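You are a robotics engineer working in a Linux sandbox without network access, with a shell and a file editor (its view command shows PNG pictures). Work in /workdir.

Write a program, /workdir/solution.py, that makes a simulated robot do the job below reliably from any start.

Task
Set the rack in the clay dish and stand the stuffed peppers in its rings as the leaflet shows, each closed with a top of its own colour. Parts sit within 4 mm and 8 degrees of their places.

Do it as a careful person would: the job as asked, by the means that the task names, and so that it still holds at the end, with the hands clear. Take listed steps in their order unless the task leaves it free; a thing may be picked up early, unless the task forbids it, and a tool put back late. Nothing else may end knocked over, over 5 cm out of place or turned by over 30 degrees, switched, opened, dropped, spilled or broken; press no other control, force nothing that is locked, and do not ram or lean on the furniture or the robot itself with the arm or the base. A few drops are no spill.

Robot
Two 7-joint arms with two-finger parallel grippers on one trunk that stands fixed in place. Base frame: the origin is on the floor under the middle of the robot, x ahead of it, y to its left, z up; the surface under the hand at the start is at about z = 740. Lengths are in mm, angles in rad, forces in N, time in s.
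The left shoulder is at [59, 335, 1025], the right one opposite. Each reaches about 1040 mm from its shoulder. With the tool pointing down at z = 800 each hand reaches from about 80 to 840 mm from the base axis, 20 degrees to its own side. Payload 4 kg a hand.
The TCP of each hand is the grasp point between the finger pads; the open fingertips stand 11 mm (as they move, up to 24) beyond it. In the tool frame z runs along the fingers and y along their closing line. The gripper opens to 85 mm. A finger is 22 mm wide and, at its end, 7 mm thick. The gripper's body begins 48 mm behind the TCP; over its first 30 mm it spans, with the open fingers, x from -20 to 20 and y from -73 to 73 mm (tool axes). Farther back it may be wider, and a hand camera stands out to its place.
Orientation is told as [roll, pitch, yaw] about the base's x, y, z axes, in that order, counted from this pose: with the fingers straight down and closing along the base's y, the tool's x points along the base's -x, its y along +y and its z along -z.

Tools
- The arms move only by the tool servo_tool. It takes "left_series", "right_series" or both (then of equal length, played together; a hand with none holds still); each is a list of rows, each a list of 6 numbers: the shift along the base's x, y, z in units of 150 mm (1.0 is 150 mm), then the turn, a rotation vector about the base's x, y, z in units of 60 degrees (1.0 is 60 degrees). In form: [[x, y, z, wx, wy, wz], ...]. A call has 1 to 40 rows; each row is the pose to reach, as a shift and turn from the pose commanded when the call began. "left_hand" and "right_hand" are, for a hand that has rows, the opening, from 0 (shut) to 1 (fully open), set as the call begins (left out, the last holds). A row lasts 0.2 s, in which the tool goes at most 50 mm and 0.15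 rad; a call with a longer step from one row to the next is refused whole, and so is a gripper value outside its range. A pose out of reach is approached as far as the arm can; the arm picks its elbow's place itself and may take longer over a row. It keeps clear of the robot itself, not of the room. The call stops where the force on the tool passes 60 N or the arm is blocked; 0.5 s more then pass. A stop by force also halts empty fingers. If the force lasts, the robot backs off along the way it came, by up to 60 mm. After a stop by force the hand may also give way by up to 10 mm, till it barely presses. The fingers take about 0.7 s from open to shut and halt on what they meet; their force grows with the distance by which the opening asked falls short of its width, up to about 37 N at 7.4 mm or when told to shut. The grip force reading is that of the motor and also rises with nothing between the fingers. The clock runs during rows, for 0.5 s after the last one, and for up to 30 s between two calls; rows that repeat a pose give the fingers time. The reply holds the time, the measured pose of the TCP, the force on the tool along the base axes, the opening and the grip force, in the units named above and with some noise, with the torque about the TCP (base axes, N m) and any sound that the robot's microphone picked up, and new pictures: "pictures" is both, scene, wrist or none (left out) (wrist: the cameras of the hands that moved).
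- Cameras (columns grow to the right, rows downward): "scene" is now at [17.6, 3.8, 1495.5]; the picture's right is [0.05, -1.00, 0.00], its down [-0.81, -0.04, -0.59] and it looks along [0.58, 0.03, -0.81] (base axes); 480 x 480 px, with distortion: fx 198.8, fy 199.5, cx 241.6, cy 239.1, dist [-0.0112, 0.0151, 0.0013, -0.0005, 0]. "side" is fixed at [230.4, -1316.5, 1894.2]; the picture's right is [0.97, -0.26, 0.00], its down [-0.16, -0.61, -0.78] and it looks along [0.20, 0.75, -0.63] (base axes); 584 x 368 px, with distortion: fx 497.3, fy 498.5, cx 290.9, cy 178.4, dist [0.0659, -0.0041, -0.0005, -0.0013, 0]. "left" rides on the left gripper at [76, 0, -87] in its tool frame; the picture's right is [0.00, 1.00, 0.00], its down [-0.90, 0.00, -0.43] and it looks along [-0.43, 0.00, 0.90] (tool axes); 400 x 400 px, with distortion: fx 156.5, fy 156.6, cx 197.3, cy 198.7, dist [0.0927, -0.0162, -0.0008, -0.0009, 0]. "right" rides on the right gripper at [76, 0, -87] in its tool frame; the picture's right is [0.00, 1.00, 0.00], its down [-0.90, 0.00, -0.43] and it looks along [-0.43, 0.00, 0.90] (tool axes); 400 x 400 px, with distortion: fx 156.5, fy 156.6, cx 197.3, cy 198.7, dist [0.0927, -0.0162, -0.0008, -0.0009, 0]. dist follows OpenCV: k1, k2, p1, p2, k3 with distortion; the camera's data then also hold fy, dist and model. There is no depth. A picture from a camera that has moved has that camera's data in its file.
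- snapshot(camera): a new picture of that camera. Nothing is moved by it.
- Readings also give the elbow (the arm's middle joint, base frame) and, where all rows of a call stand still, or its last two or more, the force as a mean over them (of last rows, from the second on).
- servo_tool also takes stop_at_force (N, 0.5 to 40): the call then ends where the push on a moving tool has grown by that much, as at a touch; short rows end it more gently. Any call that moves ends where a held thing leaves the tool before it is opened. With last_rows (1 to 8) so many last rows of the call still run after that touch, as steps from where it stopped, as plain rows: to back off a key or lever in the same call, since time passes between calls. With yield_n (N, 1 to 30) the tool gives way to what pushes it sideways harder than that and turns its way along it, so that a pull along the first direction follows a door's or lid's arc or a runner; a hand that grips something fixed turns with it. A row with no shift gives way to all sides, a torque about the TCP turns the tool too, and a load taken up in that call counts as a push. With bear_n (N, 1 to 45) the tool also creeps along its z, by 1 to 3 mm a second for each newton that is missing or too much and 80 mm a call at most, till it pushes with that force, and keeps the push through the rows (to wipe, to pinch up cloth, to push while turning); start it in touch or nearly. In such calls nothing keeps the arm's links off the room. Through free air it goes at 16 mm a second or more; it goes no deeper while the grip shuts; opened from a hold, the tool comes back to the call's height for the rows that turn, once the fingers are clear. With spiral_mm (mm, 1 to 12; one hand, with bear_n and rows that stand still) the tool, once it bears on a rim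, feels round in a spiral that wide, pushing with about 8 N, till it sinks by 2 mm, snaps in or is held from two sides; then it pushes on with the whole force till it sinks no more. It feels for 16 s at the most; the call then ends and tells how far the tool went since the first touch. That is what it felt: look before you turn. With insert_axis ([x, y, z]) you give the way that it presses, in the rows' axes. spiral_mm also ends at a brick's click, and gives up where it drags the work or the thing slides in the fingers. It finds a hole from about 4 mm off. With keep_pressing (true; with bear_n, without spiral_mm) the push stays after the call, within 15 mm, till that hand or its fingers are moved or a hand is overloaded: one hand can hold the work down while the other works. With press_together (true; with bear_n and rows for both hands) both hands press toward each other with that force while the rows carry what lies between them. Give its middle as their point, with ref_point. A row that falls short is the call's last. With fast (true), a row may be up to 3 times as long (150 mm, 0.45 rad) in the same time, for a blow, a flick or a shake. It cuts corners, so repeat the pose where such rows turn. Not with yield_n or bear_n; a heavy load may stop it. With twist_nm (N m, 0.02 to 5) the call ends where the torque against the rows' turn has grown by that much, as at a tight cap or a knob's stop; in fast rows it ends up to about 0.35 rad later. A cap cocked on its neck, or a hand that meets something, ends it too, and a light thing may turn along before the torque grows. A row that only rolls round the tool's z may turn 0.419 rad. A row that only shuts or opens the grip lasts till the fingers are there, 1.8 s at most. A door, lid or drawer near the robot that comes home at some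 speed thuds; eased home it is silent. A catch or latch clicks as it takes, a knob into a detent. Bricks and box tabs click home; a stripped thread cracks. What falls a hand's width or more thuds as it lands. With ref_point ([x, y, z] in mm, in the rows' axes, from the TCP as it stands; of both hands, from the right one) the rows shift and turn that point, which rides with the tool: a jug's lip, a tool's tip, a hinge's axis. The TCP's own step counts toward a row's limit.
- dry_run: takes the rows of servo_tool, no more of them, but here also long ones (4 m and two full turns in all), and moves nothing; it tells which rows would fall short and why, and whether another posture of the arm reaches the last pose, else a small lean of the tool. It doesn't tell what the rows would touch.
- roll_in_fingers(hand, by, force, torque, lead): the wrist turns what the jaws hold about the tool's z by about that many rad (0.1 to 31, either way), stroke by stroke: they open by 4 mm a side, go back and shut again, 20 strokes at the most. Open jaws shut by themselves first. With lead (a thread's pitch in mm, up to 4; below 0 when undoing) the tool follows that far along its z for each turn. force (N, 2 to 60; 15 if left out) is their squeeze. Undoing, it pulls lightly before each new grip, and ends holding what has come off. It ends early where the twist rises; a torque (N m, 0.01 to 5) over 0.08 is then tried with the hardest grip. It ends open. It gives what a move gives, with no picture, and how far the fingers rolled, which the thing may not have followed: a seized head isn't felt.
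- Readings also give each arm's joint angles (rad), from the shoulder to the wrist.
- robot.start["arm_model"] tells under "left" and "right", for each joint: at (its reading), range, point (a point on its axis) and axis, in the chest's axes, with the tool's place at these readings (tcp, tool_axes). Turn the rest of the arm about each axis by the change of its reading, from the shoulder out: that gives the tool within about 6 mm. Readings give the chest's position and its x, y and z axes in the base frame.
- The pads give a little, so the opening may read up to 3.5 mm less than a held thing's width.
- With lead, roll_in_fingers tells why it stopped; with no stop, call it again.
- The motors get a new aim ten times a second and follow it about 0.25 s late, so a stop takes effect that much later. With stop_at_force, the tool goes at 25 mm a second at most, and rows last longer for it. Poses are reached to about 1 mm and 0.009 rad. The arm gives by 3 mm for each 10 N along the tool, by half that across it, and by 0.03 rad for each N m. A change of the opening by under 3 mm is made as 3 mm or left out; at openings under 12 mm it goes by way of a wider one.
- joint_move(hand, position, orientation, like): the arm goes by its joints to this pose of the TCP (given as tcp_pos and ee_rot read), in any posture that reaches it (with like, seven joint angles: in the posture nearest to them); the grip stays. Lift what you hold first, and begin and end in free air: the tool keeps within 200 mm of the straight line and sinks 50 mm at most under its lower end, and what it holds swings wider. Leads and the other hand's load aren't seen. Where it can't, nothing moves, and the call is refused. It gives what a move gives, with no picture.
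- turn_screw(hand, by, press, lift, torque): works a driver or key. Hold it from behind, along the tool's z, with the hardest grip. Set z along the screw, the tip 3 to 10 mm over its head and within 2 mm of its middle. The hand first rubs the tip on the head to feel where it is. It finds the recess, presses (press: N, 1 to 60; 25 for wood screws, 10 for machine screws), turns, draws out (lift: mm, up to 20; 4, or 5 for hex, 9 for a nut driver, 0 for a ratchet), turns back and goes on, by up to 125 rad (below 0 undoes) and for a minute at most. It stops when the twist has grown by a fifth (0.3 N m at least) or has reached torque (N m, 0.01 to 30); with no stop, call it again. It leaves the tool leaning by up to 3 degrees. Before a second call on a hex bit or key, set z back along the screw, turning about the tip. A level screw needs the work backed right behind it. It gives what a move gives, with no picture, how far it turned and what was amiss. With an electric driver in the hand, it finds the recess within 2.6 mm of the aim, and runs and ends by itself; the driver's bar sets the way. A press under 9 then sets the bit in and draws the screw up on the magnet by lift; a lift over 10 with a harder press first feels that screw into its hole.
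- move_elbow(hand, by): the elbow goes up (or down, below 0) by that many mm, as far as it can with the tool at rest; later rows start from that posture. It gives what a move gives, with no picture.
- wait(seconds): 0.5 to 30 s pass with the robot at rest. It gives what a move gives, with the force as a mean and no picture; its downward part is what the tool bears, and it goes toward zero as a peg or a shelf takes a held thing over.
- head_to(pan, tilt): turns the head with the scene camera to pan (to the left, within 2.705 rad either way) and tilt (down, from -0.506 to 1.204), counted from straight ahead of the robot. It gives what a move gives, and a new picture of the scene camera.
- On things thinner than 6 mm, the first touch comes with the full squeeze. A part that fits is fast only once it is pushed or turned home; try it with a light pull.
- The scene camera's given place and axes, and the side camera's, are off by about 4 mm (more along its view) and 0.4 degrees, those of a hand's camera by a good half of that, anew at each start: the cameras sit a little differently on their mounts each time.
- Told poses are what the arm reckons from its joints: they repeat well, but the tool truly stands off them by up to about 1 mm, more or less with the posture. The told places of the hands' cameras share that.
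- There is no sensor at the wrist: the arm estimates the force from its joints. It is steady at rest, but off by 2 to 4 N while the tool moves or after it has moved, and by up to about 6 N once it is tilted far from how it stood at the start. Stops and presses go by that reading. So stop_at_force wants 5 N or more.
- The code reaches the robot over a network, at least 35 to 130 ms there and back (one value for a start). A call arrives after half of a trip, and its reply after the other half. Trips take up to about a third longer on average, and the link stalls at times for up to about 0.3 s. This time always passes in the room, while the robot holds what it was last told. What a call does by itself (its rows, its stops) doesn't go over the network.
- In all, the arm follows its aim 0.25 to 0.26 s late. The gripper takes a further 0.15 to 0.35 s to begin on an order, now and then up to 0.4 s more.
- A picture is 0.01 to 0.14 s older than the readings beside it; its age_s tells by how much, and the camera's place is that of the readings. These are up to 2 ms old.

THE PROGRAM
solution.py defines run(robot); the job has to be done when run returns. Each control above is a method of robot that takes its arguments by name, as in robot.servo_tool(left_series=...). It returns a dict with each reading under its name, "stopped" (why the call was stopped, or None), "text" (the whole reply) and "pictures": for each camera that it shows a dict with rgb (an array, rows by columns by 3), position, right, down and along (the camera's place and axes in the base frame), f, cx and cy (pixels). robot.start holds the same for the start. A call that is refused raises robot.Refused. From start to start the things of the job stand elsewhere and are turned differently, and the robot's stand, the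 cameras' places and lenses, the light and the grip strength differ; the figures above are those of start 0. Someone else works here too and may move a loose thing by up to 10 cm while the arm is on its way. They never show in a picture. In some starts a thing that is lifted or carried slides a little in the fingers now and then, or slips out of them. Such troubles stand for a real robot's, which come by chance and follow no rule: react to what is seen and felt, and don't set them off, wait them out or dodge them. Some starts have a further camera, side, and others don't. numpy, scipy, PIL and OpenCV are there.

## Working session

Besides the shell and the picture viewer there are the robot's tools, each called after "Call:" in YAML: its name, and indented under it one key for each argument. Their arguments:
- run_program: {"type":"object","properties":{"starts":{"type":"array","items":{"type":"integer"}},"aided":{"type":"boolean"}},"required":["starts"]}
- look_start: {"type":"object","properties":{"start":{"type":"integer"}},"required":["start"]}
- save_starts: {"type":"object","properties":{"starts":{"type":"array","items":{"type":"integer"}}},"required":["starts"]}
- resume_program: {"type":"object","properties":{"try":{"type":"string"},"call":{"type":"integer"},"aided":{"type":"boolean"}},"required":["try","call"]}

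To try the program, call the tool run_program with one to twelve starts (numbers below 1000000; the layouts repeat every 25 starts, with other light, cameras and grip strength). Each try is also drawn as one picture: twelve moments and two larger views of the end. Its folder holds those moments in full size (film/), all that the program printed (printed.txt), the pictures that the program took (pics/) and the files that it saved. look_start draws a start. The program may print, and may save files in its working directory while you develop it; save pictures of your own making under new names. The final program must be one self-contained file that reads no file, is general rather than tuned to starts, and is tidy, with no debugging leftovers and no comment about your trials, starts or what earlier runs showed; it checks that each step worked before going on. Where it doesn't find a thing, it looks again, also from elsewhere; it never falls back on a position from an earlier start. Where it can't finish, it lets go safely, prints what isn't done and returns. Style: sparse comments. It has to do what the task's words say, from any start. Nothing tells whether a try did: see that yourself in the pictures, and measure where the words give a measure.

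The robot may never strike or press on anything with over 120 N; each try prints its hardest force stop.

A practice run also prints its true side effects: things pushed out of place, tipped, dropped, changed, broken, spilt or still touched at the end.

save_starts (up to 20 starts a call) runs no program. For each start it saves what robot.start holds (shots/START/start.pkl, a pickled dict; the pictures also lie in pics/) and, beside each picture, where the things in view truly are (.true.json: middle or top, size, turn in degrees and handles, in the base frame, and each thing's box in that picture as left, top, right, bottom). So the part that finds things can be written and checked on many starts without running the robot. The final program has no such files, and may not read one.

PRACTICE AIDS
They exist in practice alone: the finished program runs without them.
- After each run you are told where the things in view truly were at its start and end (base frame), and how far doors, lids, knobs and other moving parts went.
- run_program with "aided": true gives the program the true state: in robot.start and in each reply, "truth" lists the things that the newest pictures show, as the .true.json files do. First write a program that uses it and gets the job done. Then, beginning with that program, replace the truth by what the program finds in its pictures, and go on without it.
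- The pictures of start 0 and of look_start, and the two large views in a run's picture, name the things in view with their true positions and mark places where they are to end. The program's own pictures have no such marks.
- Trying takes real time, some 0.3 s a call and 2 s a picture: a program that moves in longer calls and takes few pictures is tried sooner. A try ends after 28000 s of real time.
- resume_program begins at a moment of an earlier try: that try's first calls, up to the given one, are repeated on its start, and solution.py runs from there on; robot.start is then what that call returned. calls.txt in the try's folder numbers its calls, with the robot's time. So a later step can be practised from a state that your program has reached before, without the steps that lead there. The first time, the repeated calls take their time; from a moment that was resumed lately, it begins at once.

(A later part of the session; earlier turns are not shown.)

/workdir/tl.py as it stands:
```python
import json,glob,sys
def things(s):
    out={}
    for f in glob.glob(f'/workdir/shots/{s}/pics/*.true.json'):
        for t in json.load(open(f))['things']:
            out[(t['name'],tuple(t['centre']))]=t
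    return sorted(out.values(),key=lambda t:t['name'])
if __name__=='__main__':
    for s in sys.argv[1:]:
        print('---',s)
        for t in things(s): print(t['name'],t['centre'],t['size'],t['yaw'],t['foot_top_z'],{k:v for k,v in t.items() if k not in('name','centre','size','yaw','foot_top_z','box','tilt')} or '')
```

```bash
cd /workdir; sed -i 's/,t\[.yaw.\],/,t["yaw"],"tilt",t["tilt"],/' tl.py; python3 tl.py 5 6 7 8 9 10 11; python3 tl.py 1 2 3 4 | grep -v "tilt 0"
```

```text
--- 5
clay dish [705.0, 60.0, 772.0] [264.0, 212.0, 40.0] -177.0 tilt 0 [752.0, 792.0] 
green pepper top [573.0, -299.0, 769.0] [42.0, 42.0, 35.0] -80.0 tilt 0 [752.0, 787.0] 
green pepper top [552.0, -401.0, 757.0] [42.0, 42.0, 35.0] 8.0 tilt 0 [740.0, 775.0] 
green pepper top [551.0, 268.0, 762.0] [42.0, 42.0, 35.0] 7.0 tilt 29 [735.0, 788.0] 
green pepper top [849.0, -189.0, 769.0] [42.0, 42.0, 35.0] -3.0 tilt 0 [752.0, 787.0] 
pepper rack [783.0, 313.0, 790.0] [232.0, 195.0, 77.0] -90.0 tilt 0 [751.0, 828.0] 
red pepper top [537.0, -195.0, 757.0] [42.0, 42.0, 35.0] -135.0 tilt 0 [740.0, 775.0] 
red pepper top [539.0, 408.0, 757.0] [42.0, 42.0, 35.0] -23.0 tilt 0 [740.0, 775.0] 
stuffed green pepper [775.0, -259.0, 782.0] [49.0, 49.0, 60.0] 125.0 tilt 0 [752.0, 812.0] 
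stuffed green pepper [855.0, -373.0, 782.0] [49.0, 49.0, 60.0] -12.0 tilt 0 [752.0, 812.0] 
stuffed green pepper [699.0, -431.0, 762.0] [49.0, 49.0, 60.0] -166.0 tilt 83 [726.0, 799.0] 
stuffed green pepper [857.0, -260.0, 782.0] [49.0, 49.0, 60.0] 132.0 tilt 0 [752.0, 812.0] 
stuffed red pepper [691.0, -157.0, 782.0] [49.0, 49.0, 60.0] 36.0 tilt 0 [752.0, 812.0] 
stuffed red pepper [775.0, -345.0, 782.0] [49.0, 49.0, 60.0] -16.0 tilt 0 [752.0, 812.0] 
stuffed yellow pepper [693.0, -260.0, 782.0] [49.0, 49.0, 60.0] -90.0 tilt 0 [752.0, 812.0] 
yellow pepper top [611.0, 401.0, 769.0] [42.0, 42.0, 35.0] 111.0 tilt 0 [752.0, 787.0] 
--- 6
clay dish [650.0, 175.0, 772.0] [264.0, 212.0, 40.0] -90.0 tilt 0 [752.0, 792.0] 
green pepper top [502.0, -144.0, 760.0] [42.0, 42.0, 35.0] -55.0 tilt 12 [736.0, 783.0] 
green pepper top [525.0, -230.0, 769.0] [42.0, 42.0, 35.0] 93.0 tilt 0 [752.0, 787.0] 
green pepper top [483.0, 397.0, 757.0] [42.0, 42.0, 35.0] 169.0 tilt 0 [740.0, 775.0] 
green pepper top [807.0, -25.0, 769.0] [42.0, 42.0, 35.0] -132.0 tilt 0 [752.0, 787.0] 
pepper rack [733.0, 463.0, 790.0] [232.0, 195.0, 77.0] -90.0 tilt 0 [751.0, 828.0] 
red pepper top [611.0, -269.0, 757.0] [42.0, 42.0, 35.0] 166.0 tilt 0 [740.0, 775.0] 
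red pepper top [526.0, 545.0, 769.0] [42.0, 42.0, 35.0] 80.0 tilt 0 [752.0, 787.0] 
stuffed green pepper [725.0, -25.0, 782.0] [49.0, 49.0, 60.0] 21.0 tilt 0 [752.0, 812.0] 
stuffed green pepper [685.0, -202.0, 782.0] [49.0, 49.0, 60.0] 100.0 tilt 0 [752.0, 812.0] 
stuffed green pepper [725.0, -110.0, 782.0] [49.0, 49.0, 60.0] 95.0 tilt 0 [752.0, 812.0] 
stuffed green pepper [832.0, -129.0, 782.0] [49.0, 49.0, 60.0] 142.0 tilt 0 [752.0, 812.0] 
stuffed red pepper [643.0, -25.0, 782.0] [49.0, 49.0, 60.0] -53.0 tilt 0 [752.0, 812.0] 
stuffed red pepper [767.0, -219.0, 782.0] [49.0, 49.0, 60.0] -98.0 tilt 0 [752.0, 812.0] 
stuffed yellow pepper [643.0, -110.0, 782.0] [49.0, 49.0, 60.0] -90.0 tilt 0 [752.0, 812.0] 
yellow pepper top [489.0, 259.0, 757.0] [42.0, 42.0, 35.0] 78.0 tilt 0 [740.0, 775.0] 
--- 7
clay dish [650.0, 75.0, 772.0] [264.0, 212.0, 40.0] -90.0 tilt 0 [752.0, 792.0] 
green pepper top [481.0, -60.0, 757.0] [42.0, 42.0, 35.0] -63.0 tilt 0 [740.0, 775.0] 
green pepper top [488.0, -249.0, 757.0] [42.0, 42.0, 35.0] 37.0 tilt 0 [740.0, 775.0] 
green pepper top [491.0, 447.0, 757.0] [42.0, 42.0, 35.0] -161.0 tilt 0 [740.0, 775.0] 
green pepper top [813.0, -153.0, 769.0] [42.0, 42.0, 35.0] -31.0 tilt 0 [752.0, 787.0] 
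pepper rack [782.0, 409.0, 784.0] [232.0, 195.0, 77.0] -179.0 tilt 4 [739.0, 829.0] 
red pepper top [532.0, -354.0, 763.0] [42.0, 42.0, 35.0] 168.0 tilt 46 [732.0, 795.0] 
red pepper top [469.0, 245.0, 757.0] [42.0, 42.0, 35.0] 15.0 tilt 0 [740.0, 775.0] 
stuffed green pepper [821.0, -326.0, 782.0] [49.0, 49.0, 60.0] 5.0 tilt 0 [752.0, 812.0] 
stuffed green pepper [643.0, -295.0, 782.0] [49.0, 49.0, 60.0] 58.0 tilt 0 [752.0, 812.0] 
stuffed green pepper [725.0, -210.0, 782.0] [49.0, 49.0, 60.0] 95.0 tilt 0 [752.0, 812.0] 
stuffed green pepper [839.0, -253.0, 782.0] [49.0, 49.0, 60.0] -123.0 tilt 0 [752.0, 812.0] 
stuffed red pepper [643.0, -125.0, 782.0] [49.0, 49.0, 60.0] -53.0 tilt 0 [752.0, 812.0] 
stuffed red pepper [719.0, -326.0, 782.0] [49.0, 49.0, 60.0] -89.0 tilt 0 [752.0, 812.0] 
stuffed yellow pepper [643.0, -210.0, 782.0] [49.0, 49.0, 60.0] -90.0 tilt 0 [752.0, 812.0] 
yellow pepper top [535.0, 333.0, 769.0] [42.0, 42.0, 35.0] -54.0 tilt 0 [752.0, 787.0] 
--- 8
clay dish [653.0, 139.0, 772.0] [264.0, 212.0, 40.0] 1.0 tilt 0 [752.0, 792.0] 
green pepper top [465.0, 110.0, 757.0] [42.0, 42.0, 35.0] 78.0 tilt 0 [740.0, 775.0] 
green pepper top [501.0, -76.0, 762.0] [42.0, 42.0, 35.0] 118.0 tilt 30 [732.0, 791.0] 
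green pepper top [507.0, 520.0, 763.0] [42.0, 42.0, 35.0] 5.0 tilt 46 [735.0, 792.0] 
green pepper top [816.0, -238.0, 769.0] [42.0, 42.0, 35.0] 67.0 tilt 0 [752.0, 787.0] 
pepper rack [733.0, 463.0, 790.0] [232.0, 195.0, 77.0] -90.0 tilt 0 [751.0, 828.0] 
red pepper top [501.0, -198.0, 760.0] [42.0, 42.0, 35.0] 148.0 tilt 12 [737.0, 783.0] 
red pepper top [498.0, 382.0, 757.0] [42.0, 42.0, 35.0] -97.0 tilt 0 [740.0, 775.0] 
stuffed green pepper [832.0, -129.0, 782.0] [49.0, 49.0, 60.0] 162.0 tilt 0 [752.0, 812.0] 
stuffed green pepper [643.0, -195.0, 782.0] [49.0, 49.0, 60.0] 58.0 tilt 0 [752.0, 812.0] 
stuffed green pepper [731.0, -146.0, 782.0] [49.0, 49.0, 60.0] -80.0 tilt 0 [752.0, 812.0] 
stuffed green pepper [809.0, -19.0, 782.0] [49.0, 49.0, 60.0] -3.0 tilt 0 [752.0, 812.0] 
stuffed red pepper [643.0, -25.0, 782.0] [49.0, 49.0, 60.0] -53.0 tilt 0 [752.0, 812.0] 
stuffed red pepper [715.0, -237.0, 782.0] [49.0, 49.0, 60.0] 89.0 tilt 0 [752.0, 812.0] 
stuffed yellow pepper [643.0, -110.0, 782.0] [49.0, 49.0, 60.0] -90.0 tilt 0 [752.0, 812.0] 
yellow pepper top [577.0, 337.0, 769.0] [42.0, 42.0, 35.0] 69.0 tilt 0 [752.0, 787.0] 
--- 9
clay dish [650.0, 175.0, 772.0] [264.0, 212.0, 40.0] -90.0 tilt 0 [752.0, 792.0] 
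green pepper top [477.0, 47.0, 757.0] [42.0, 42.0, 35.0] 126.0 tilt 0 [740.0, 775.0] 
green pepper top [476.0, -83.0, 757.0] [42.0, 42.0, 35.0] 121.0 tilt 0 [740.0, 775.0] 
green pepper top [525.0, 550.0, 769.0] [42.0, 42.0, 35.0] 145.0 tilt 0 [752.0, 787.0] 
green pepper top [807.0, -25.0, 769.0] [42.0, 42.0, 35.0] -132.0 tilt 0 [752.0, 787.0] 
pepper rack [733.0, 463.0, 790.0] [232.0, 195.0, 77.0] -90.0 tilt 0 [751.0, 828.0] 
red pepper top [499.0, -194.0, 760.0] [42.0, 42.0, 35.0] -152.0 tilt 11 [737.0, 782.0] 
red pepper top [598.0, 448.0, 769.0] [42.0, 42.0, 35.0] -14.0 tilt 0 [752.0, 787.0] 
stuffed green pepper [716.0, -42.0, 782.0] [49.0, 49.0, 60.0] -94.0 tilt 0 [752.0, 812.0] 
stuffed green pepper [643.0, -195.0, 782.0] [49.0, 49.0, 60.0] 58.0 tilt 0 [752.0, 812.0] 
stuffed green pepper [725.0, -110.0, 782.0] [49.0, 49.0, 60.0] 95.0 tilt 0 [752.0, 812.0] 
stuffed green pepper [807.0, -110.0, 782.0] [49.0, 49.0, 60.0] 132.0 tilt 0 [752.0, 812.0] 
stuffed red pepper [648.0, -98.0, 782.0] [49.0, 49.0, 60.0] 174.0 tilt 0 [752.0, 812.0] 
stuffed red pepper [734.0, -211.0, 782.0] [49.0, 49.0, 60.0] -147.0 tilt 0 [752.0, 812.0] 
stuffed yellow pepper [817.0, -208.0, 782.0] [49.0, 49.0, 60.0] -69.0 tilt 0 [752.0, 812.0] 
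yellow pepper top [491.0, 327.0, 757.0] [42.0, 42.0, 35.0] 71.0 tilt 0 [740.0, 775.0] 
--- 10
clay dish [673.0, -32.0, 772.0] [264.0, 212.0, 40.0] -8.0 tilt 0 [752.0, 792.0] 
green pepper top [483.0, -196.0, 757.0] [42.0, 42.0, 35.0] -104.0 tilt 0 [740.0, 775.0] 
green pepper top [612.0, -478.0, 757.0] [42.0, 42.0, 35.0] -152.0 tilt 0 [740.0, 775.0] 
green pepper top [503.0, 349.0, 762.0] [42.0, 42.0, 35.0] -115.0 tilt 34 [731.0, 792.0] 
green pepper top [801.0, -195.0, 769.0] [42.0, 42.0, 35.0] -180.0 tilt 0 [752.0, 787.0] 
pepper rack [747.0, 284.0, 790.0] [232.0, 195.0, 77.0] 89.0 tilt 0 [751.0, 828.0] 
red pepper top [500.0, -420.0, 760.0] [42.0, 42.0, 35.0] 15.0 tilt 11 [737.0, 782.0] 
red pepper top [496.0, 189.0, 757.0] [42.0, 42.0, 35.0] 63.0 tilt 0 [740.0, 775.0] 
stuffed green pepper [725.0, -225.0, 782.0] [49.0, 49.0, 60.0] 21.0 tilt 0 [752.0, 812.0] 
stuffed green pepper [643.0, -395.0, 782.0] [49.0, 49.0, 60.0] 58.0 tilt 0 [752.0, 812.0] 
stuffed green pepper [725.0, -310.0, 782.0] [49.0, 49.0, 60.0] 95.0 tilt 0 [752.0, 812.0] 
stuffed green pepper [807.0, -310.0, 782.0] [49.0, 49.0, 60.0] 132.0 tilt 0 [752.0, 812.0] 
stuffed red pepper [643.0, -225.0, 782.0] [49.0, 49.0, 60.0] -53.0 tilt 0 [752.0, 812.0] 
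stuffed red pepper [771.0, -401.0, 782.0] [49.0, 49.0, 60.0] 44.0 tilt 0 [752.0, 812.0] 
stuffed yellow pepper [643.0, -310.0, 782.0] [49.0, 49.0, 60.0] -90.0 tilt 0 [752.0, 812.0] 
yellow pepper top [558.0, 266.0, 769.0] [42.0, 42.0, 35.0] 37.0 tilt 0 [752.0, 787.0] 
--- 11
clay dish [650.0, 175.0, 772.0] [264.0, 212.0, 40.0] -90.0 tilt 0 [752.0, 792.0] 
green pepper top [475.0, 183.0, 757.0] [42.0, 42.0, 35.0] 157.0 tilt 0 [740.0, 775.0] 
green pepper top [482.0, -6.0, 757.0] [42.0, 42.0, 35.0] -168.0 tilt 0 [740.0, 775.0] 
green pepper top [585.0, 577.0, 769.0] [42.0, 42.0, 35.0] 161.0 tilt 0 [752.0, 787.0] 
green pepper top [816.0, -44.0, 769.0] [42.0, 42.0, 35.0] -54.0 tilt 0 [752.0, 787.0] 
pepper rack [733.0, 463.0, 790.0] [232.0, 195.0, 77.0] -90.0 tilt 0 [751.0, 828.0] 
red pepper top [502.0, -182.0, 760.0] [42.0, 42.0, 35.0] -23.0 tilt 12 [737.0, 783.0] 
red pepper top [502.0, 505.0, 762.0] [42.0, 42.0, 35.0] -113.0 tilt 30 [732.0, 791.0] 
stuffed green pepper [725.0, -25.0, 782.0] [49.0, 49.0, 60.0] 21.0 tilt 0 [752.0, 812.0] 
stuffed green pepper [638.0, -218.0, 782.0] [49.0, 49.0, 60.0] -113.0 tilt 0 [752.0, 812.0] 
stuffed green pepper [725.0, -110.0, 782.0] [49.0, 49.0, 60.0] 95.0 tilt 0 [752.0, 812.0] 
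stuffed green pepper [844.0, -206.0, 782.0] [49.0, 49.0, 60.0] -102.0 tilt 0 [752.0, 812.0] 
stuffed red pepper [649.0, 1.0, 782.0] [49.0, 49.0, 60.0] 172.0 tilt 0 [752.0, 812.0] 
stuffed red pepper [725.0, -195.0, 782.0] [49.0, 49.0, 60.0] -16.0 tilt 0 [752.0, 812.0] 
stuffed yellow pepper [643.0, -110.0, 782.0] [49.0, 49.0, 60.0] -90.0 tilt 0 [752.0, 812.0] 
yellow pepper top [526.0, 351.0, 769.0] [42.0, 42.0, 35.0] -96.0 tilt 0 [752.0, 787.0] 
--- 1
green pepper top [506.0, 513.0, 763.0] [42.0, 42.0, 35.0] -26.0 tilt 41 [731.0, 794.0] 
--- 2
green pepper top [502.0, -278.0, 760.0] [42.0, 42.0, 35.0] -46.0 tilt 12 [736.0, 783.0] 
green pepper top [505.0, 471.0, 763.0] [42.0, 42.0, 35.0] 87.0 tilt 41 [735.0, 790.0] 
red pepper top [502.0, 348.0, 762.0] [42.0, 42.0, 35.0] 68.0 tilt 30 [732.0, 791.0] 
--- 3
yellow pepper top [506.0, 452.0, 763.0] [42.0, 42.0, 35.0] -26.0 tilt 44 [732.0, 794.0] 
--- 4
red pepper top [498.0, -392.0, 760.0] [42.0, 42.0, 35.0] 69.0 tilt 11 [737.0, 782.0] 
```

View /workdir/runs/002_start1/pics/000_side.png

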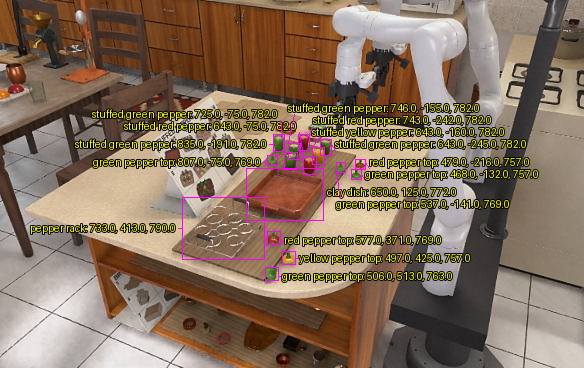

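```bash
cd /workdir; cat > base.py <<'E'
import numpy as np, cv2
from scipy.spatial.transform import Rotation as Rot
R0=np.diag([-1.,1.,-1.])
def rpy(r,p,y): return Rot.from_euler('xyz',[r,p,y]).as_matrix()@R0
class Bot:
    def __init__(s,robot):
        s.r=robot; s.last=robot.start
    def pose(s,h):
        return np.array(s.last[h+'_tcp_pos'],float), rpy(*s.last[h+'_ee_rot'])
    def move(s,h,p=None,R=None,step=40,astep=0.12,hold=0,**kw):
        p0,Ra=s.pose(h)
        p=p0 if p is None else np.array(p,float)
        R=Ra if R is None else R
        d=p-p0; w=Rot.from_matrix(R@Ra.T).as_rotvec()
        n=int(max(1,np.ceil(np.linalg.norm(d)/step),np.ceil(np.linalg.norm(w)/astep)))
        rows=[[*(d*k/n/150),*(w*k/n/(np.pi/3))] for k in range(1,n+1)]
        rows+= [rows[-1]]*hold
        if 'grip' in kw: kw[h+'_hand']=kw.pop('grip')/85
        s.last=s.r.servo_tool(**{h+'_series':[[float(v) for v in r] for r in rows]},**kw)
        print(h,np.round(p,1),'->',s.last[h+'_tcp_pos'],s.last[h+'_ee_rot'],'F',s.last[h+'_wrist_force'],'op',s.last[h+'_opening'],s.last[h+'_finger_force'],s.last['stopped'],'t',s.last['t'])
        return s.last
E
cat base.py > solution.py; cat >> solution.py <<'E'
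def run(robot):
    b=Bot(robot)
    r=b.move('left',[700,360,1000],rpy(0,0,0),pictures='wrist')
    print(r['text']); print(r.keys())
    b.move('left',[770,360,900],rpy(0,0,0),pictures='wrist')
    b.move('left',[720,450,880],rpy(0,0,0),pictures='wrist')
    b.move('left',[640,363,880],rpy(0,-0.5,0),pictures='wrist')
    b.move('left',[650,250,1000],rpy(0,0,0))
    b.move('left',[700,75,900],rpy(0,0,0),pictures='wrist')
    b.move('left',[750,75,1000],rpy(0,-0.8,0),pictures='wrist')
    b.move('left',[850,150,1010],rpy(0,-0.9,0),pictures='wrist')
    b.move('left',[850,0,1010],rpy(0,-0.9,0),pictures='wrist')
    b.move('left',[830,0,930],rpy(0,-0.9,0),pictures='wrist')
    b.move('left',[830,150,930],rpy(0,-0.9,0),pictures='wrist')
    b.move('left',[600,300,1000],rpy(0,0,0))
    b.move('left',[520,190,820],rpy(0,0,0),pictures='wrist')
    b.move('left',[440,190,800],rpy(0,-0.7,0),pictures='wrist')
    b.move('left',[450,300,1000],rpy(0,0,0))
    b.move('right',[720,-210,950],rpy(0,0,0),pictures='wrist')
    b.move('right',[680,-210,860],rpy(0,0,0),pictures='wrist')
    b.move('right',[590,-210,840],rpy(0,-0.7,0),pictures='wrist')
    b.move('right',[450,-300,1000],rpy(0,0,0))
    r=robot.head_to(pan=0,tilt=0.6)
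    print(r['text'])
    print(robot.snapshot(camera='left'))
E
```

```text
(no output)
```

Call:
run_program:
  starts: [0]
  aided: true

```text
start 0: the program ran to its end; ended at 44 s after 21 calls; force stops 0; side effects: none; picture: runs/003_start0/film.png
truly, at the start (base frame, mm): clay dish middle [650.0, 75.0, 772.0], turned -90.0 degrees; pepper rack middle [733.0, 363.0, 790.0], turned -90.0 degrees; stuffed yellow pepper middle [643.0, -210.0, 782.0], turned -90.0 degrees; yellow pepper top middle [487.0, 380.0, 757.0], turned 39.0 degrees; stuffed red pepper middle [643.0, -125.0, 782.0], turned -53.0 degrees; red pepper top middle [556.0, -391.0, 757.0], turned -173.0 degrees; stuffed red pepper middle [809.0, -326.0, 782.0], turned -112.0 degrees; red pepper top middle [475.0, 190.0, 757.0], turned 27.0 degrees; stuffed green pepper middle [725.0, -125.0, 782.0], turned 21.0 degrees; green pepper top middle [486.0, 106.0, 757.0], turned 126.0 degrees; stuffed green pepper middle [643.0, -295.0, 782.0], turned 58.0 degrees; green pepper top middle [521.0, -223.0, 769.0], turned -163.0 degrees; stuffed green pepper middle [725.0, -210.0, 782.0], turned 95.0 degrees; green pepper top middle [571.0, 284.0, 769.0], turned -55.0 degrees; stuffed green pepper middle [727.0, -315.0, 782.0], turned -114.0 degrees; green pepper top middle [805.0, -101.0, 769.0], turned 118.0 degrees
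truly, at the end (base frame, mm): clay dish middle [650.0, 75.0, 772.0], turned -90.0 degrees; pepper rack middle [733.0, 363.0, 790.0], turned -90.0 degrees; stuffed yellow pepper middle [643.0, -210.0, 782.0], turned -90.0 degrees; yellow pepper top middle [487.0, 380.0, 757.0], turned 39.0 degrees; stuffed red pepper middle [643.0, -125.0, 782.0], turned -53.0 degrees; red pepper top middle [556.0, -391.0, 757.0], turned -173.0 degrees; stuffed red pepper middle [809.0, -326.0, 782.0], turned -112.0 degrees; red pepper top middle [475.0, 190.0, 757.0], turned 27.0 degrees; stuffed green pepper middle [725.0, -125.0, 782.0], turned 21.0 degrees; green pepper top middle [486.0, 106.0, 757.0], turned 126.0 degrees; stuffed green pepper middle [643.0, -295.0, 782.0], turned 58.0 degrees; green pepper top middle [521.0, -223.0, 769.0], turned -163.0 degrees; stuffed green pepper middle [725.0, -210.0, 782.0], turned 95.0 degrees; green pepper top middle [571.0, 284.0, 769.0], turned -55.0 degrees; stuffed green pepper middle [727.0, -315.0, 782.0], turned -114.0 degrees; green pepper top middle [805.0, -101.0, 769.0], turned 118.0 degrees
0.0], 'yaw': 21.0, 'tilt': 0, 'foot_top_z': [752.0, 812.0]}, {'name': 'green pepper top', 'centre': [486.0, 106.0, 757.0], 'size': [42.0, 42.0, 35.0], 'yaw': 126.0, 'tilt': 0, 'foot_top_z': [740.0, 775.0]}, {'name': 'stuffed green pepper', 'centre': [643.0, -295.0, 782.0], 'size': [49.0, 49.0, 60.0], 'yaw': 58.0, 'tilt': 0, 'foot_top_z': [752.0, 812.0]}, {'name': 'green pepper top', 'centre': [521.0, -223.0, 769.0], 'size': [42.0, 42.0, 35.0], 'yaw': -163.0, 'tilt': 0, 'foot_top_z': [752.0, 787.0]}, {'name': 'stuffed green pepper', 'centre': [725.0, -210.0, 782.0], 'size': [49.0, 49.0, 60.0], 'yaw': 95.0, 'tilt': 0, 'foot_top_z': [752.0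, 812.0]}, {'name': 'green pepper top', 'centre': [571.0, 284.0, 769.0], 'size': [42.0, 42.0, 35.0], 'yaw': -55.0, 'tilt': 0, 'foot_top_z': [752.0, 787.0]}, {'name': 'stuffed green pepper', 'centre': [727.0, -315.0, 782.0], 'size': [49.0, 49.0, 60.0], 'yaw': -114.0, 'tilt': 0, 'foot_top_z': [752.0, 812.0]}, {'name': 'green pepper top', 'centre': [805.0, -101.0, 769.0], 'size': [42.0, 42.0, 35.0], 'yaw': 118.0, 'tilt': 0, 'foot_top_z': [752.0, 787.0]}], 'pictures': {'left': {'position': array([ 373.9,  300.6, 1086.7]), 'right': array([ 2.2e-03,  1.0e+00, -2.0e-04]), 'down': array([ 0.9014, -0.0019,  0.4331]), 'along': array([ 0.4331, -0.0012, -0.9014]), 'f': 156.5, 'cx': 197.3, 'cy': 198.7, 'fy': 156.6, 'dist': array([ 0.0927, -0.0162, -0.0008, -0.0009,  0.    ]), 'model': 'radial', 'age_s': 0.048, 'rgb': array([[[140, 119, 102],
        [145, 124, 108],
        [145, 125, 109],
        ...,
        [ 70,  25,  15],
        [ 70,  24,  13],
        [ 72,  25,  13]],

       [[141, 121, 103],
        [144, 122, 106],
        [143, 124, 105],
        ...,
        [ 71,  24,  15],
        [ 73,  25,  15],
        [ 73,  25,  14]],

       [[143, 123, 104],
        [141, 121, 103],
        [141, 122, 102],
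        ...,
        [ 73,  25,  16],
        [ 72,  26,  17],
        [ 71,  23,  16]],

       ...,

       [[ 24,  18,  15],
        [ 27,  22,  16],
        [ 23,  17,  12],
        ...,
        [ 31,  23,  18],
        [ 31,  24,  18],
        [ 28,  22,  16]],

       [[ 24,  18,  13],
        [ 23,  19,  13],
        [ 23,  17,  12],
        ...,
        [ 28,  20,  15],
        [ 29,  20,  15],
        [ 24,  18,  12]],

       [[ 26,  19,  13],
        [ 25,  20,  13],
        [ 26,  20,  13],
        ...,
        [ 32,  24,  20],
        [ 26,  19,  14],
        [ 24,  17,  12]]], shape=(400, 400, 3), dtype=uint8)}}}
```

```bash
cd /workdir/runs/003_start0; ls . pics film; head -c 5000 printed.txt; cat calls.txt | cut -c1-200
```

```text
.:
calls.txt
film
film.png
pics
printed.txt
solution.py

film:
00_0s.png
01_7s.png
02_12s.png
03_12s.png
04_18s.png
05_24s.png
06_29s.png
07_36s.png
08_43s.png
09_43s.png
10_44s.png
11_44s.png

pics:
000_left.json
000_left.png
000_right.json
000_right.png
000_scene.json
000_scene.png
000_side.json
000_side.png
001_left.json
001_left.png
002_left.json
002_left.png
004_left.json
004_left.png
005_left.json
005_left.png
008_left.json
008_left.png
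009_left.json
009_left.png
011_left.json
011_left.png
012_left.json
012_left.png
013_left.json
013_left.png
014_left.json
014_left.png
017_left.json
017_left.png
019_left.json
019_left.png
021_right.json
021_right.png
023_right.json
023_right.png
024_right.json
024_right.png
027_scene.json
027_scene.png
028_left.json
028_left.png
left [ 700.  360. 1000.] -> [700.0, 360.1, 1000.7] [-0.003, 0.004, 0.0] F [-1.4, -1.6, -0.9] op 85.2 0.0 None t 2.1
t: 2.1
left_tcp_pos: [700.0, 360.1, 1000.7]
left_ee_rot: [-0.003, 0.004, 0.0]
left_wrist_force: [-1.4, -1.6, -0.9]
left_moment: [0.09, -0.21, -0.06]
left_opening: 85.2
left_finger_force: 0.0
left_joint angles: [-0.176, 0.932, -0.482, 0.595, 0.379, 1.667, 3.053]
left_elbow: [390.0, 395.1, 1277.8]
right_tcp_pos: [411.9, -203.0, 1098.6]
right_ee_rot: [0.0, -0.002, 0.0]
right_wrist_force: [0.2, 0.2, -0.7]
right_moment: [-0.03, 0.04, -0.01]
right_opening: 85.2
right_finger_force: 0.1
right_joint angles: [-0.548, 0.367, -1.267, 1.504, 0.351, 1.525, 2.426]
right_elbow: [179.0, -414.0, 1420.1]
left joints allow a turn about the tool's z of: [0.0, -6.283]
chest position: [0.3, -0.0, 1024.8]
chest axes: [[1.0, 0.0, 0.0], [0.0, 1.0, 0.0], [0.0, 0.0, 1.0]]
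head pan, tilt: [0.052, 0.946]
dict_keys(['stopped', 'text', 't', 'left_tcp_pos', 'left_ee_rot', 'left_wrist_force', 'left_moment', 'left_opening', 'left_finger_force', 'left_joint angles', 'left_elbow', 'right_tcp_pos', 'right_ee_rot', 'right_wrist_force', 'right_moment', 'right_opening', 'right_finger_force', 'right_joint angles', 'right_elbow', "left joints allow a turn about the tool's z of", 'chest position', 'chest axes', 'head pan, tilt', 'truth', 'pictures'])
left [770. 360. 900.] -> [769.8, 360.0, 899.8] [0.003, -0.007, 0.002] F [-1.7, -0.3, -0.6] op 85.2 0.0 None t 7.1
left [720. 450. 880.] -> [720.3, 450.0, 880.2] [0.0, -0.003, -0.001] F [-0.8, -1.7, 0.3] op 85.2 0.1 None t 8.3
left [640. 363. 880.] -> [640.2, 363.8, 879.5] [0.004, -0.496, 0.004] F [-0.9, 0.6, -1.1] op 85.2 0.1 None t 10.1
left [ 650.  250. 1000.] -> [649.6, 249.8, 999.9] [-0.005, 0.0, -0.009] F [0.0, -1.1, -0.1] op 85.2 0.0 None t 12.4
left [700.  75. 900.] -> [699.6, 74.3, 901.7] [0.0, 0.0, 0.009] F [-0.9, 0.5, 0.1] op 85.2 0.1 None t 14.9
left [ 750.   75. 1000.] -> [750.5, 75.4, 998.3] [0.002, -0.798, -0.002] F [-1.0, -1.1, -0.8] op 85.2 0.0 None t 17.6
left [ 850.  150. 1010.] -> [850.4, 150.5, 1009.9] [0.007, -0.901, -0.005] F [1.7, -0.6, -2.0] op 85.2 0.1 None t 19.2
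left [ 850.    0. 1010.] -> [850.1, -0.6, 1009.3] [0.005, -0.901, -0.004] F [0.2, -0.7, 0.0] op 85.2 0.0 None t 20.6
left [830.   0. 930.] -> [829.2, 0.0, 931.3] [-0.009, -0.902, 0.005] F [-1.1, -0.8, 0.3] op 85.2 0.1 None t 21.8
left [830. 150. 930.] -> [830.1, 149.6, 929.4] [-0.009, -0.899, 0.005] F [-1.1, -1.5, -0.6] op 85.2 0.1 None t 23.9
left [ 600.  300. 1000.] -> [599.8, 300.4, 999.8] [0.003, 0.0, -0.007] F [-1.1, -1.4, 0.9] op 85.2 0.1 None t 26.8
left [520. 190. 820.] -> [520.9, 189.8, 820.9] [0.003, 0.002, 0.0] F [-2.4, -1.4, -0.1] op 85.2 0.1 None t 29.4
left [440. 190. 800.] -> [442.3, 190.3, 800.1] [-0.007, -0.677, 0.003] F [-0.7, -1.0, 0.2] op 85.2 0.0 None t 31.5
left [ 450.  300. 1000.] -> [449.8, 299.4, 1001.3] [-0.006, -0.005, -0.002] F [-1.0, -0.8, -1.1] op 85.2 0.1 None t 33.7
right [ 720. -210.  950.] -> [720.4, -209.7, 950.6] [0.002, 0.004, 0.0] F [0.2, 0.7, -0.1] op 85.2 0.1 None t 36.1
right [ 680. -210.  860.] -> [679.5, -210.2, 859.4] [0.0, -0.003, 0.0] F [2.1, 0.4, 0.2] op 85.2 0.2 None t 37.3
right [ 590. -210.  840.] -> [589.8, -209.8, 840.0] [-0.003, -0.703, 0.0] F [3.5, 0.0, 0.1] op 85.2 0.2 None t 40.0
right [ 450. -300. 1000.] -> [449.9, -299.7, 1000.2] [0.003, -0.002, 0.004] F [1.5, 0.1, 0.0] op 85.2 0.1 None t 43.0
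t: 44.3
left_tcp_pos: [449.8, 299.8, 1000.4]
left_ee_rot: [0.0, -0.003, 0.0]
left_wrist_force: [1.1, -1.2, -0.8]
left_moment: [0.08, 0.11, 0.15]
left_opening: 85.2
left_finger_force: 0.0
left_joint angles: [-0.777, 0.895, -1.73, 1.705, 0.883, 1.607, 2.143]
left_elbow: [282.0, 567.0, 1293.0]
right_tcp_pos: [450.2, -300.0, 999.9]
right_ee_rot: [0.001, 0.0, 0.004]
right_wrist_force: [1.5, 0.2, -0.1]
right_moment: [0.01, 0.21, -0.07]
right_opening: 85.2
right_finger_force: 0.1
right_joint angles: [-0.757, 0.536, -1.265, 1.703, 0.529, 1.302, 2.529]
right_elbow: [206.0, -481.0, 1390.1]
chest position: [0.3, -0.0, 1024.8]
chest axes: [[1.0, 0.0, 0.0], [0.0, 1.0, 0.0], [0.0, 0.0, 1.0]]
head pan, tilt: [0.0, 0.599]
{'stopped': None, 'text': 'taken', 'taken': '', 'truth': [{'name': 'clay dish', 'centre': [650.0, 75.0, 772.0], 'size': [264.0, 212.0, 40.0], 'yaw': -90.0, 'tilt': 0, 'foot_top_z': [752.0, 792.0]}, {'name': 'pepper rack', 'centre': [733.0, 363.0, 790.0], 'size': [232.0, 195.0, 77.0], 'yaw': -90.0, 'tilt': 0, 'foot_top_z': [751.0, 828.0]}, {'name': 'stuffed yellow pepper', 'centre': [643.0, -210.0, 782.0], 'size': [49.0, 49.0, 60.0], 'yaw': -90.0, 'tilt': 0, 'foot_top_z': [752.0, 812.0]}, {'name': 'yellow pepper top', 'centre': [487.0, 380.0, 757.0], 'size': [42.0, 42.0, 35.0], 'yaw': 39.0, 'tilt': 0, 'foot_top_z': [740.0, 775.0]}, {'name': 'stuffed red pepper', 'centre': [643.0, -125.0, 782.0], 'size': [49.0, 49.0, 60.0], 'yaw': -53.0, 'tilt': 0, 'foot_top_z': [752.0, 812.0]}, {'name': 'red pepper top', 'centre': [556.0, -391.0, 757.0], 'size': [42.0, 42.0, 1 2.1 s servo_tool
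2 7.1 s servo_tool
3 8.3 s servo_tool
4 10.1 s servo_tool
5 12.4 s servo_tool
6 14.9 s servo_tool
7 17.6 s servo_tool
8 19.2 s servo_tool
9 20.6 s servo_tool
10 21.8 s servo_tool
11 23.9 s servo_tool
12 26.8 s servo_tool
13 29.4 s servo_tool
14 31.5 s servo_tool
15 33.7 s servo_tool
16 36.1 s servo_tool
17 37.3 s servo_tool
18 40.0 s servo_tool
19 43.0 s servo_tool
20 44.3 s head_to
21 44.4 s snapshot
```

View /workdir/runs/003_start0/film.png

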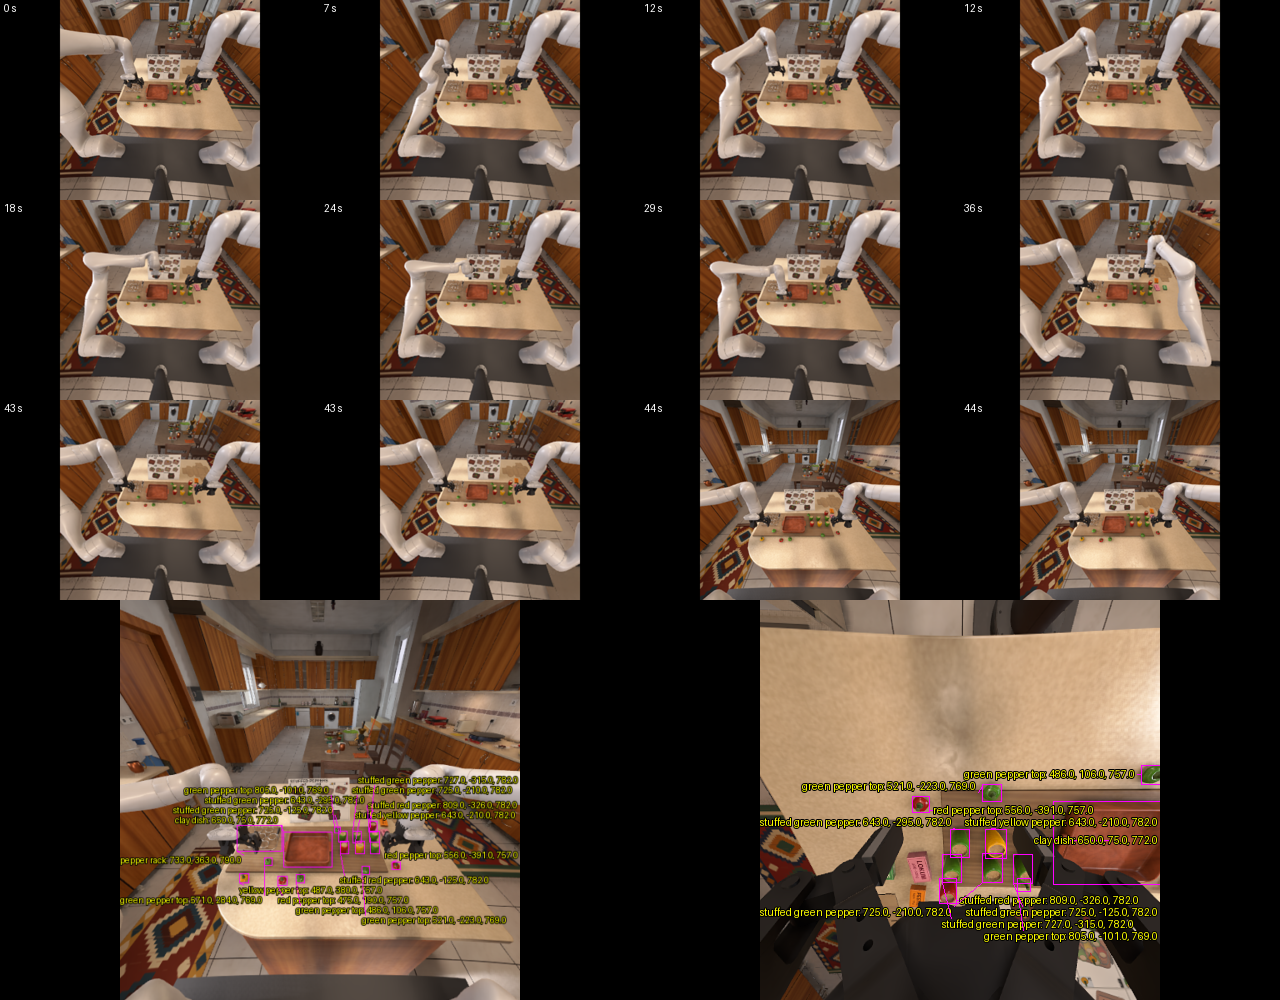

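```bash
cd /workdir; cat > mont.py <<'E'
import cv2,numpy as np,sys
def mont(files,out,cols=2,scale=2,rot=True,crop=None):
    ims=[]
    for f in files:
        i=cv2.imread(f) if isinstance(f,str) else f
        if crop: i=i[crop[0]:crop[1],crop[2]:crop[3]]
        if rot: i=i[::-1,::-1]
        i=cv2.resize(i,None,fx=scale,fy=scale,interpolation=cv2.INTER_CUBIC)
        if isinstance(f,str): cv2.putText(i,f.split('/')[-1][:-4],(5,15),0,0.5,(255,255,0),1)
        ims.append(i)
    H=max(i.shape[0] for i in ims);W=max(i.shape[1] for i in ims)
    ims=[np.pad(i,((0,H-i.shape[0]),(0,W-i.shape[1]),(0,0))) for i in ims]
    while len(ims)%cols: ims.append(np.zeros_like(ims[0]))
    cv2.imwrite(out,np.vstack([np.hstack(ims[k:k+cols]) for k in range(0,len(ims),cols)]))
E
python3 -c "
from mont import *
p='runs/003_start0/pics/'
mont([p+f'{k:03d}_left.png' for k in (11,12,13,14)],'/tmp/a.png',2,2.4,crop=(0,300,0,400))
mont([p+f'{k:03d}_left.png' for k in (1,2,4,5)],'/tmp/b.png',2,2.2,crop=(0,340,0,400))
mont([p+f'{k:03d}_left.png' for k in (8,17,19)]+[p+f'{k:03d}_right.png' for k in (21,23,24)],'/tmp/c.png',3,1.6,crop=(0,340,0,400))
"
```

```text
(no output)
```

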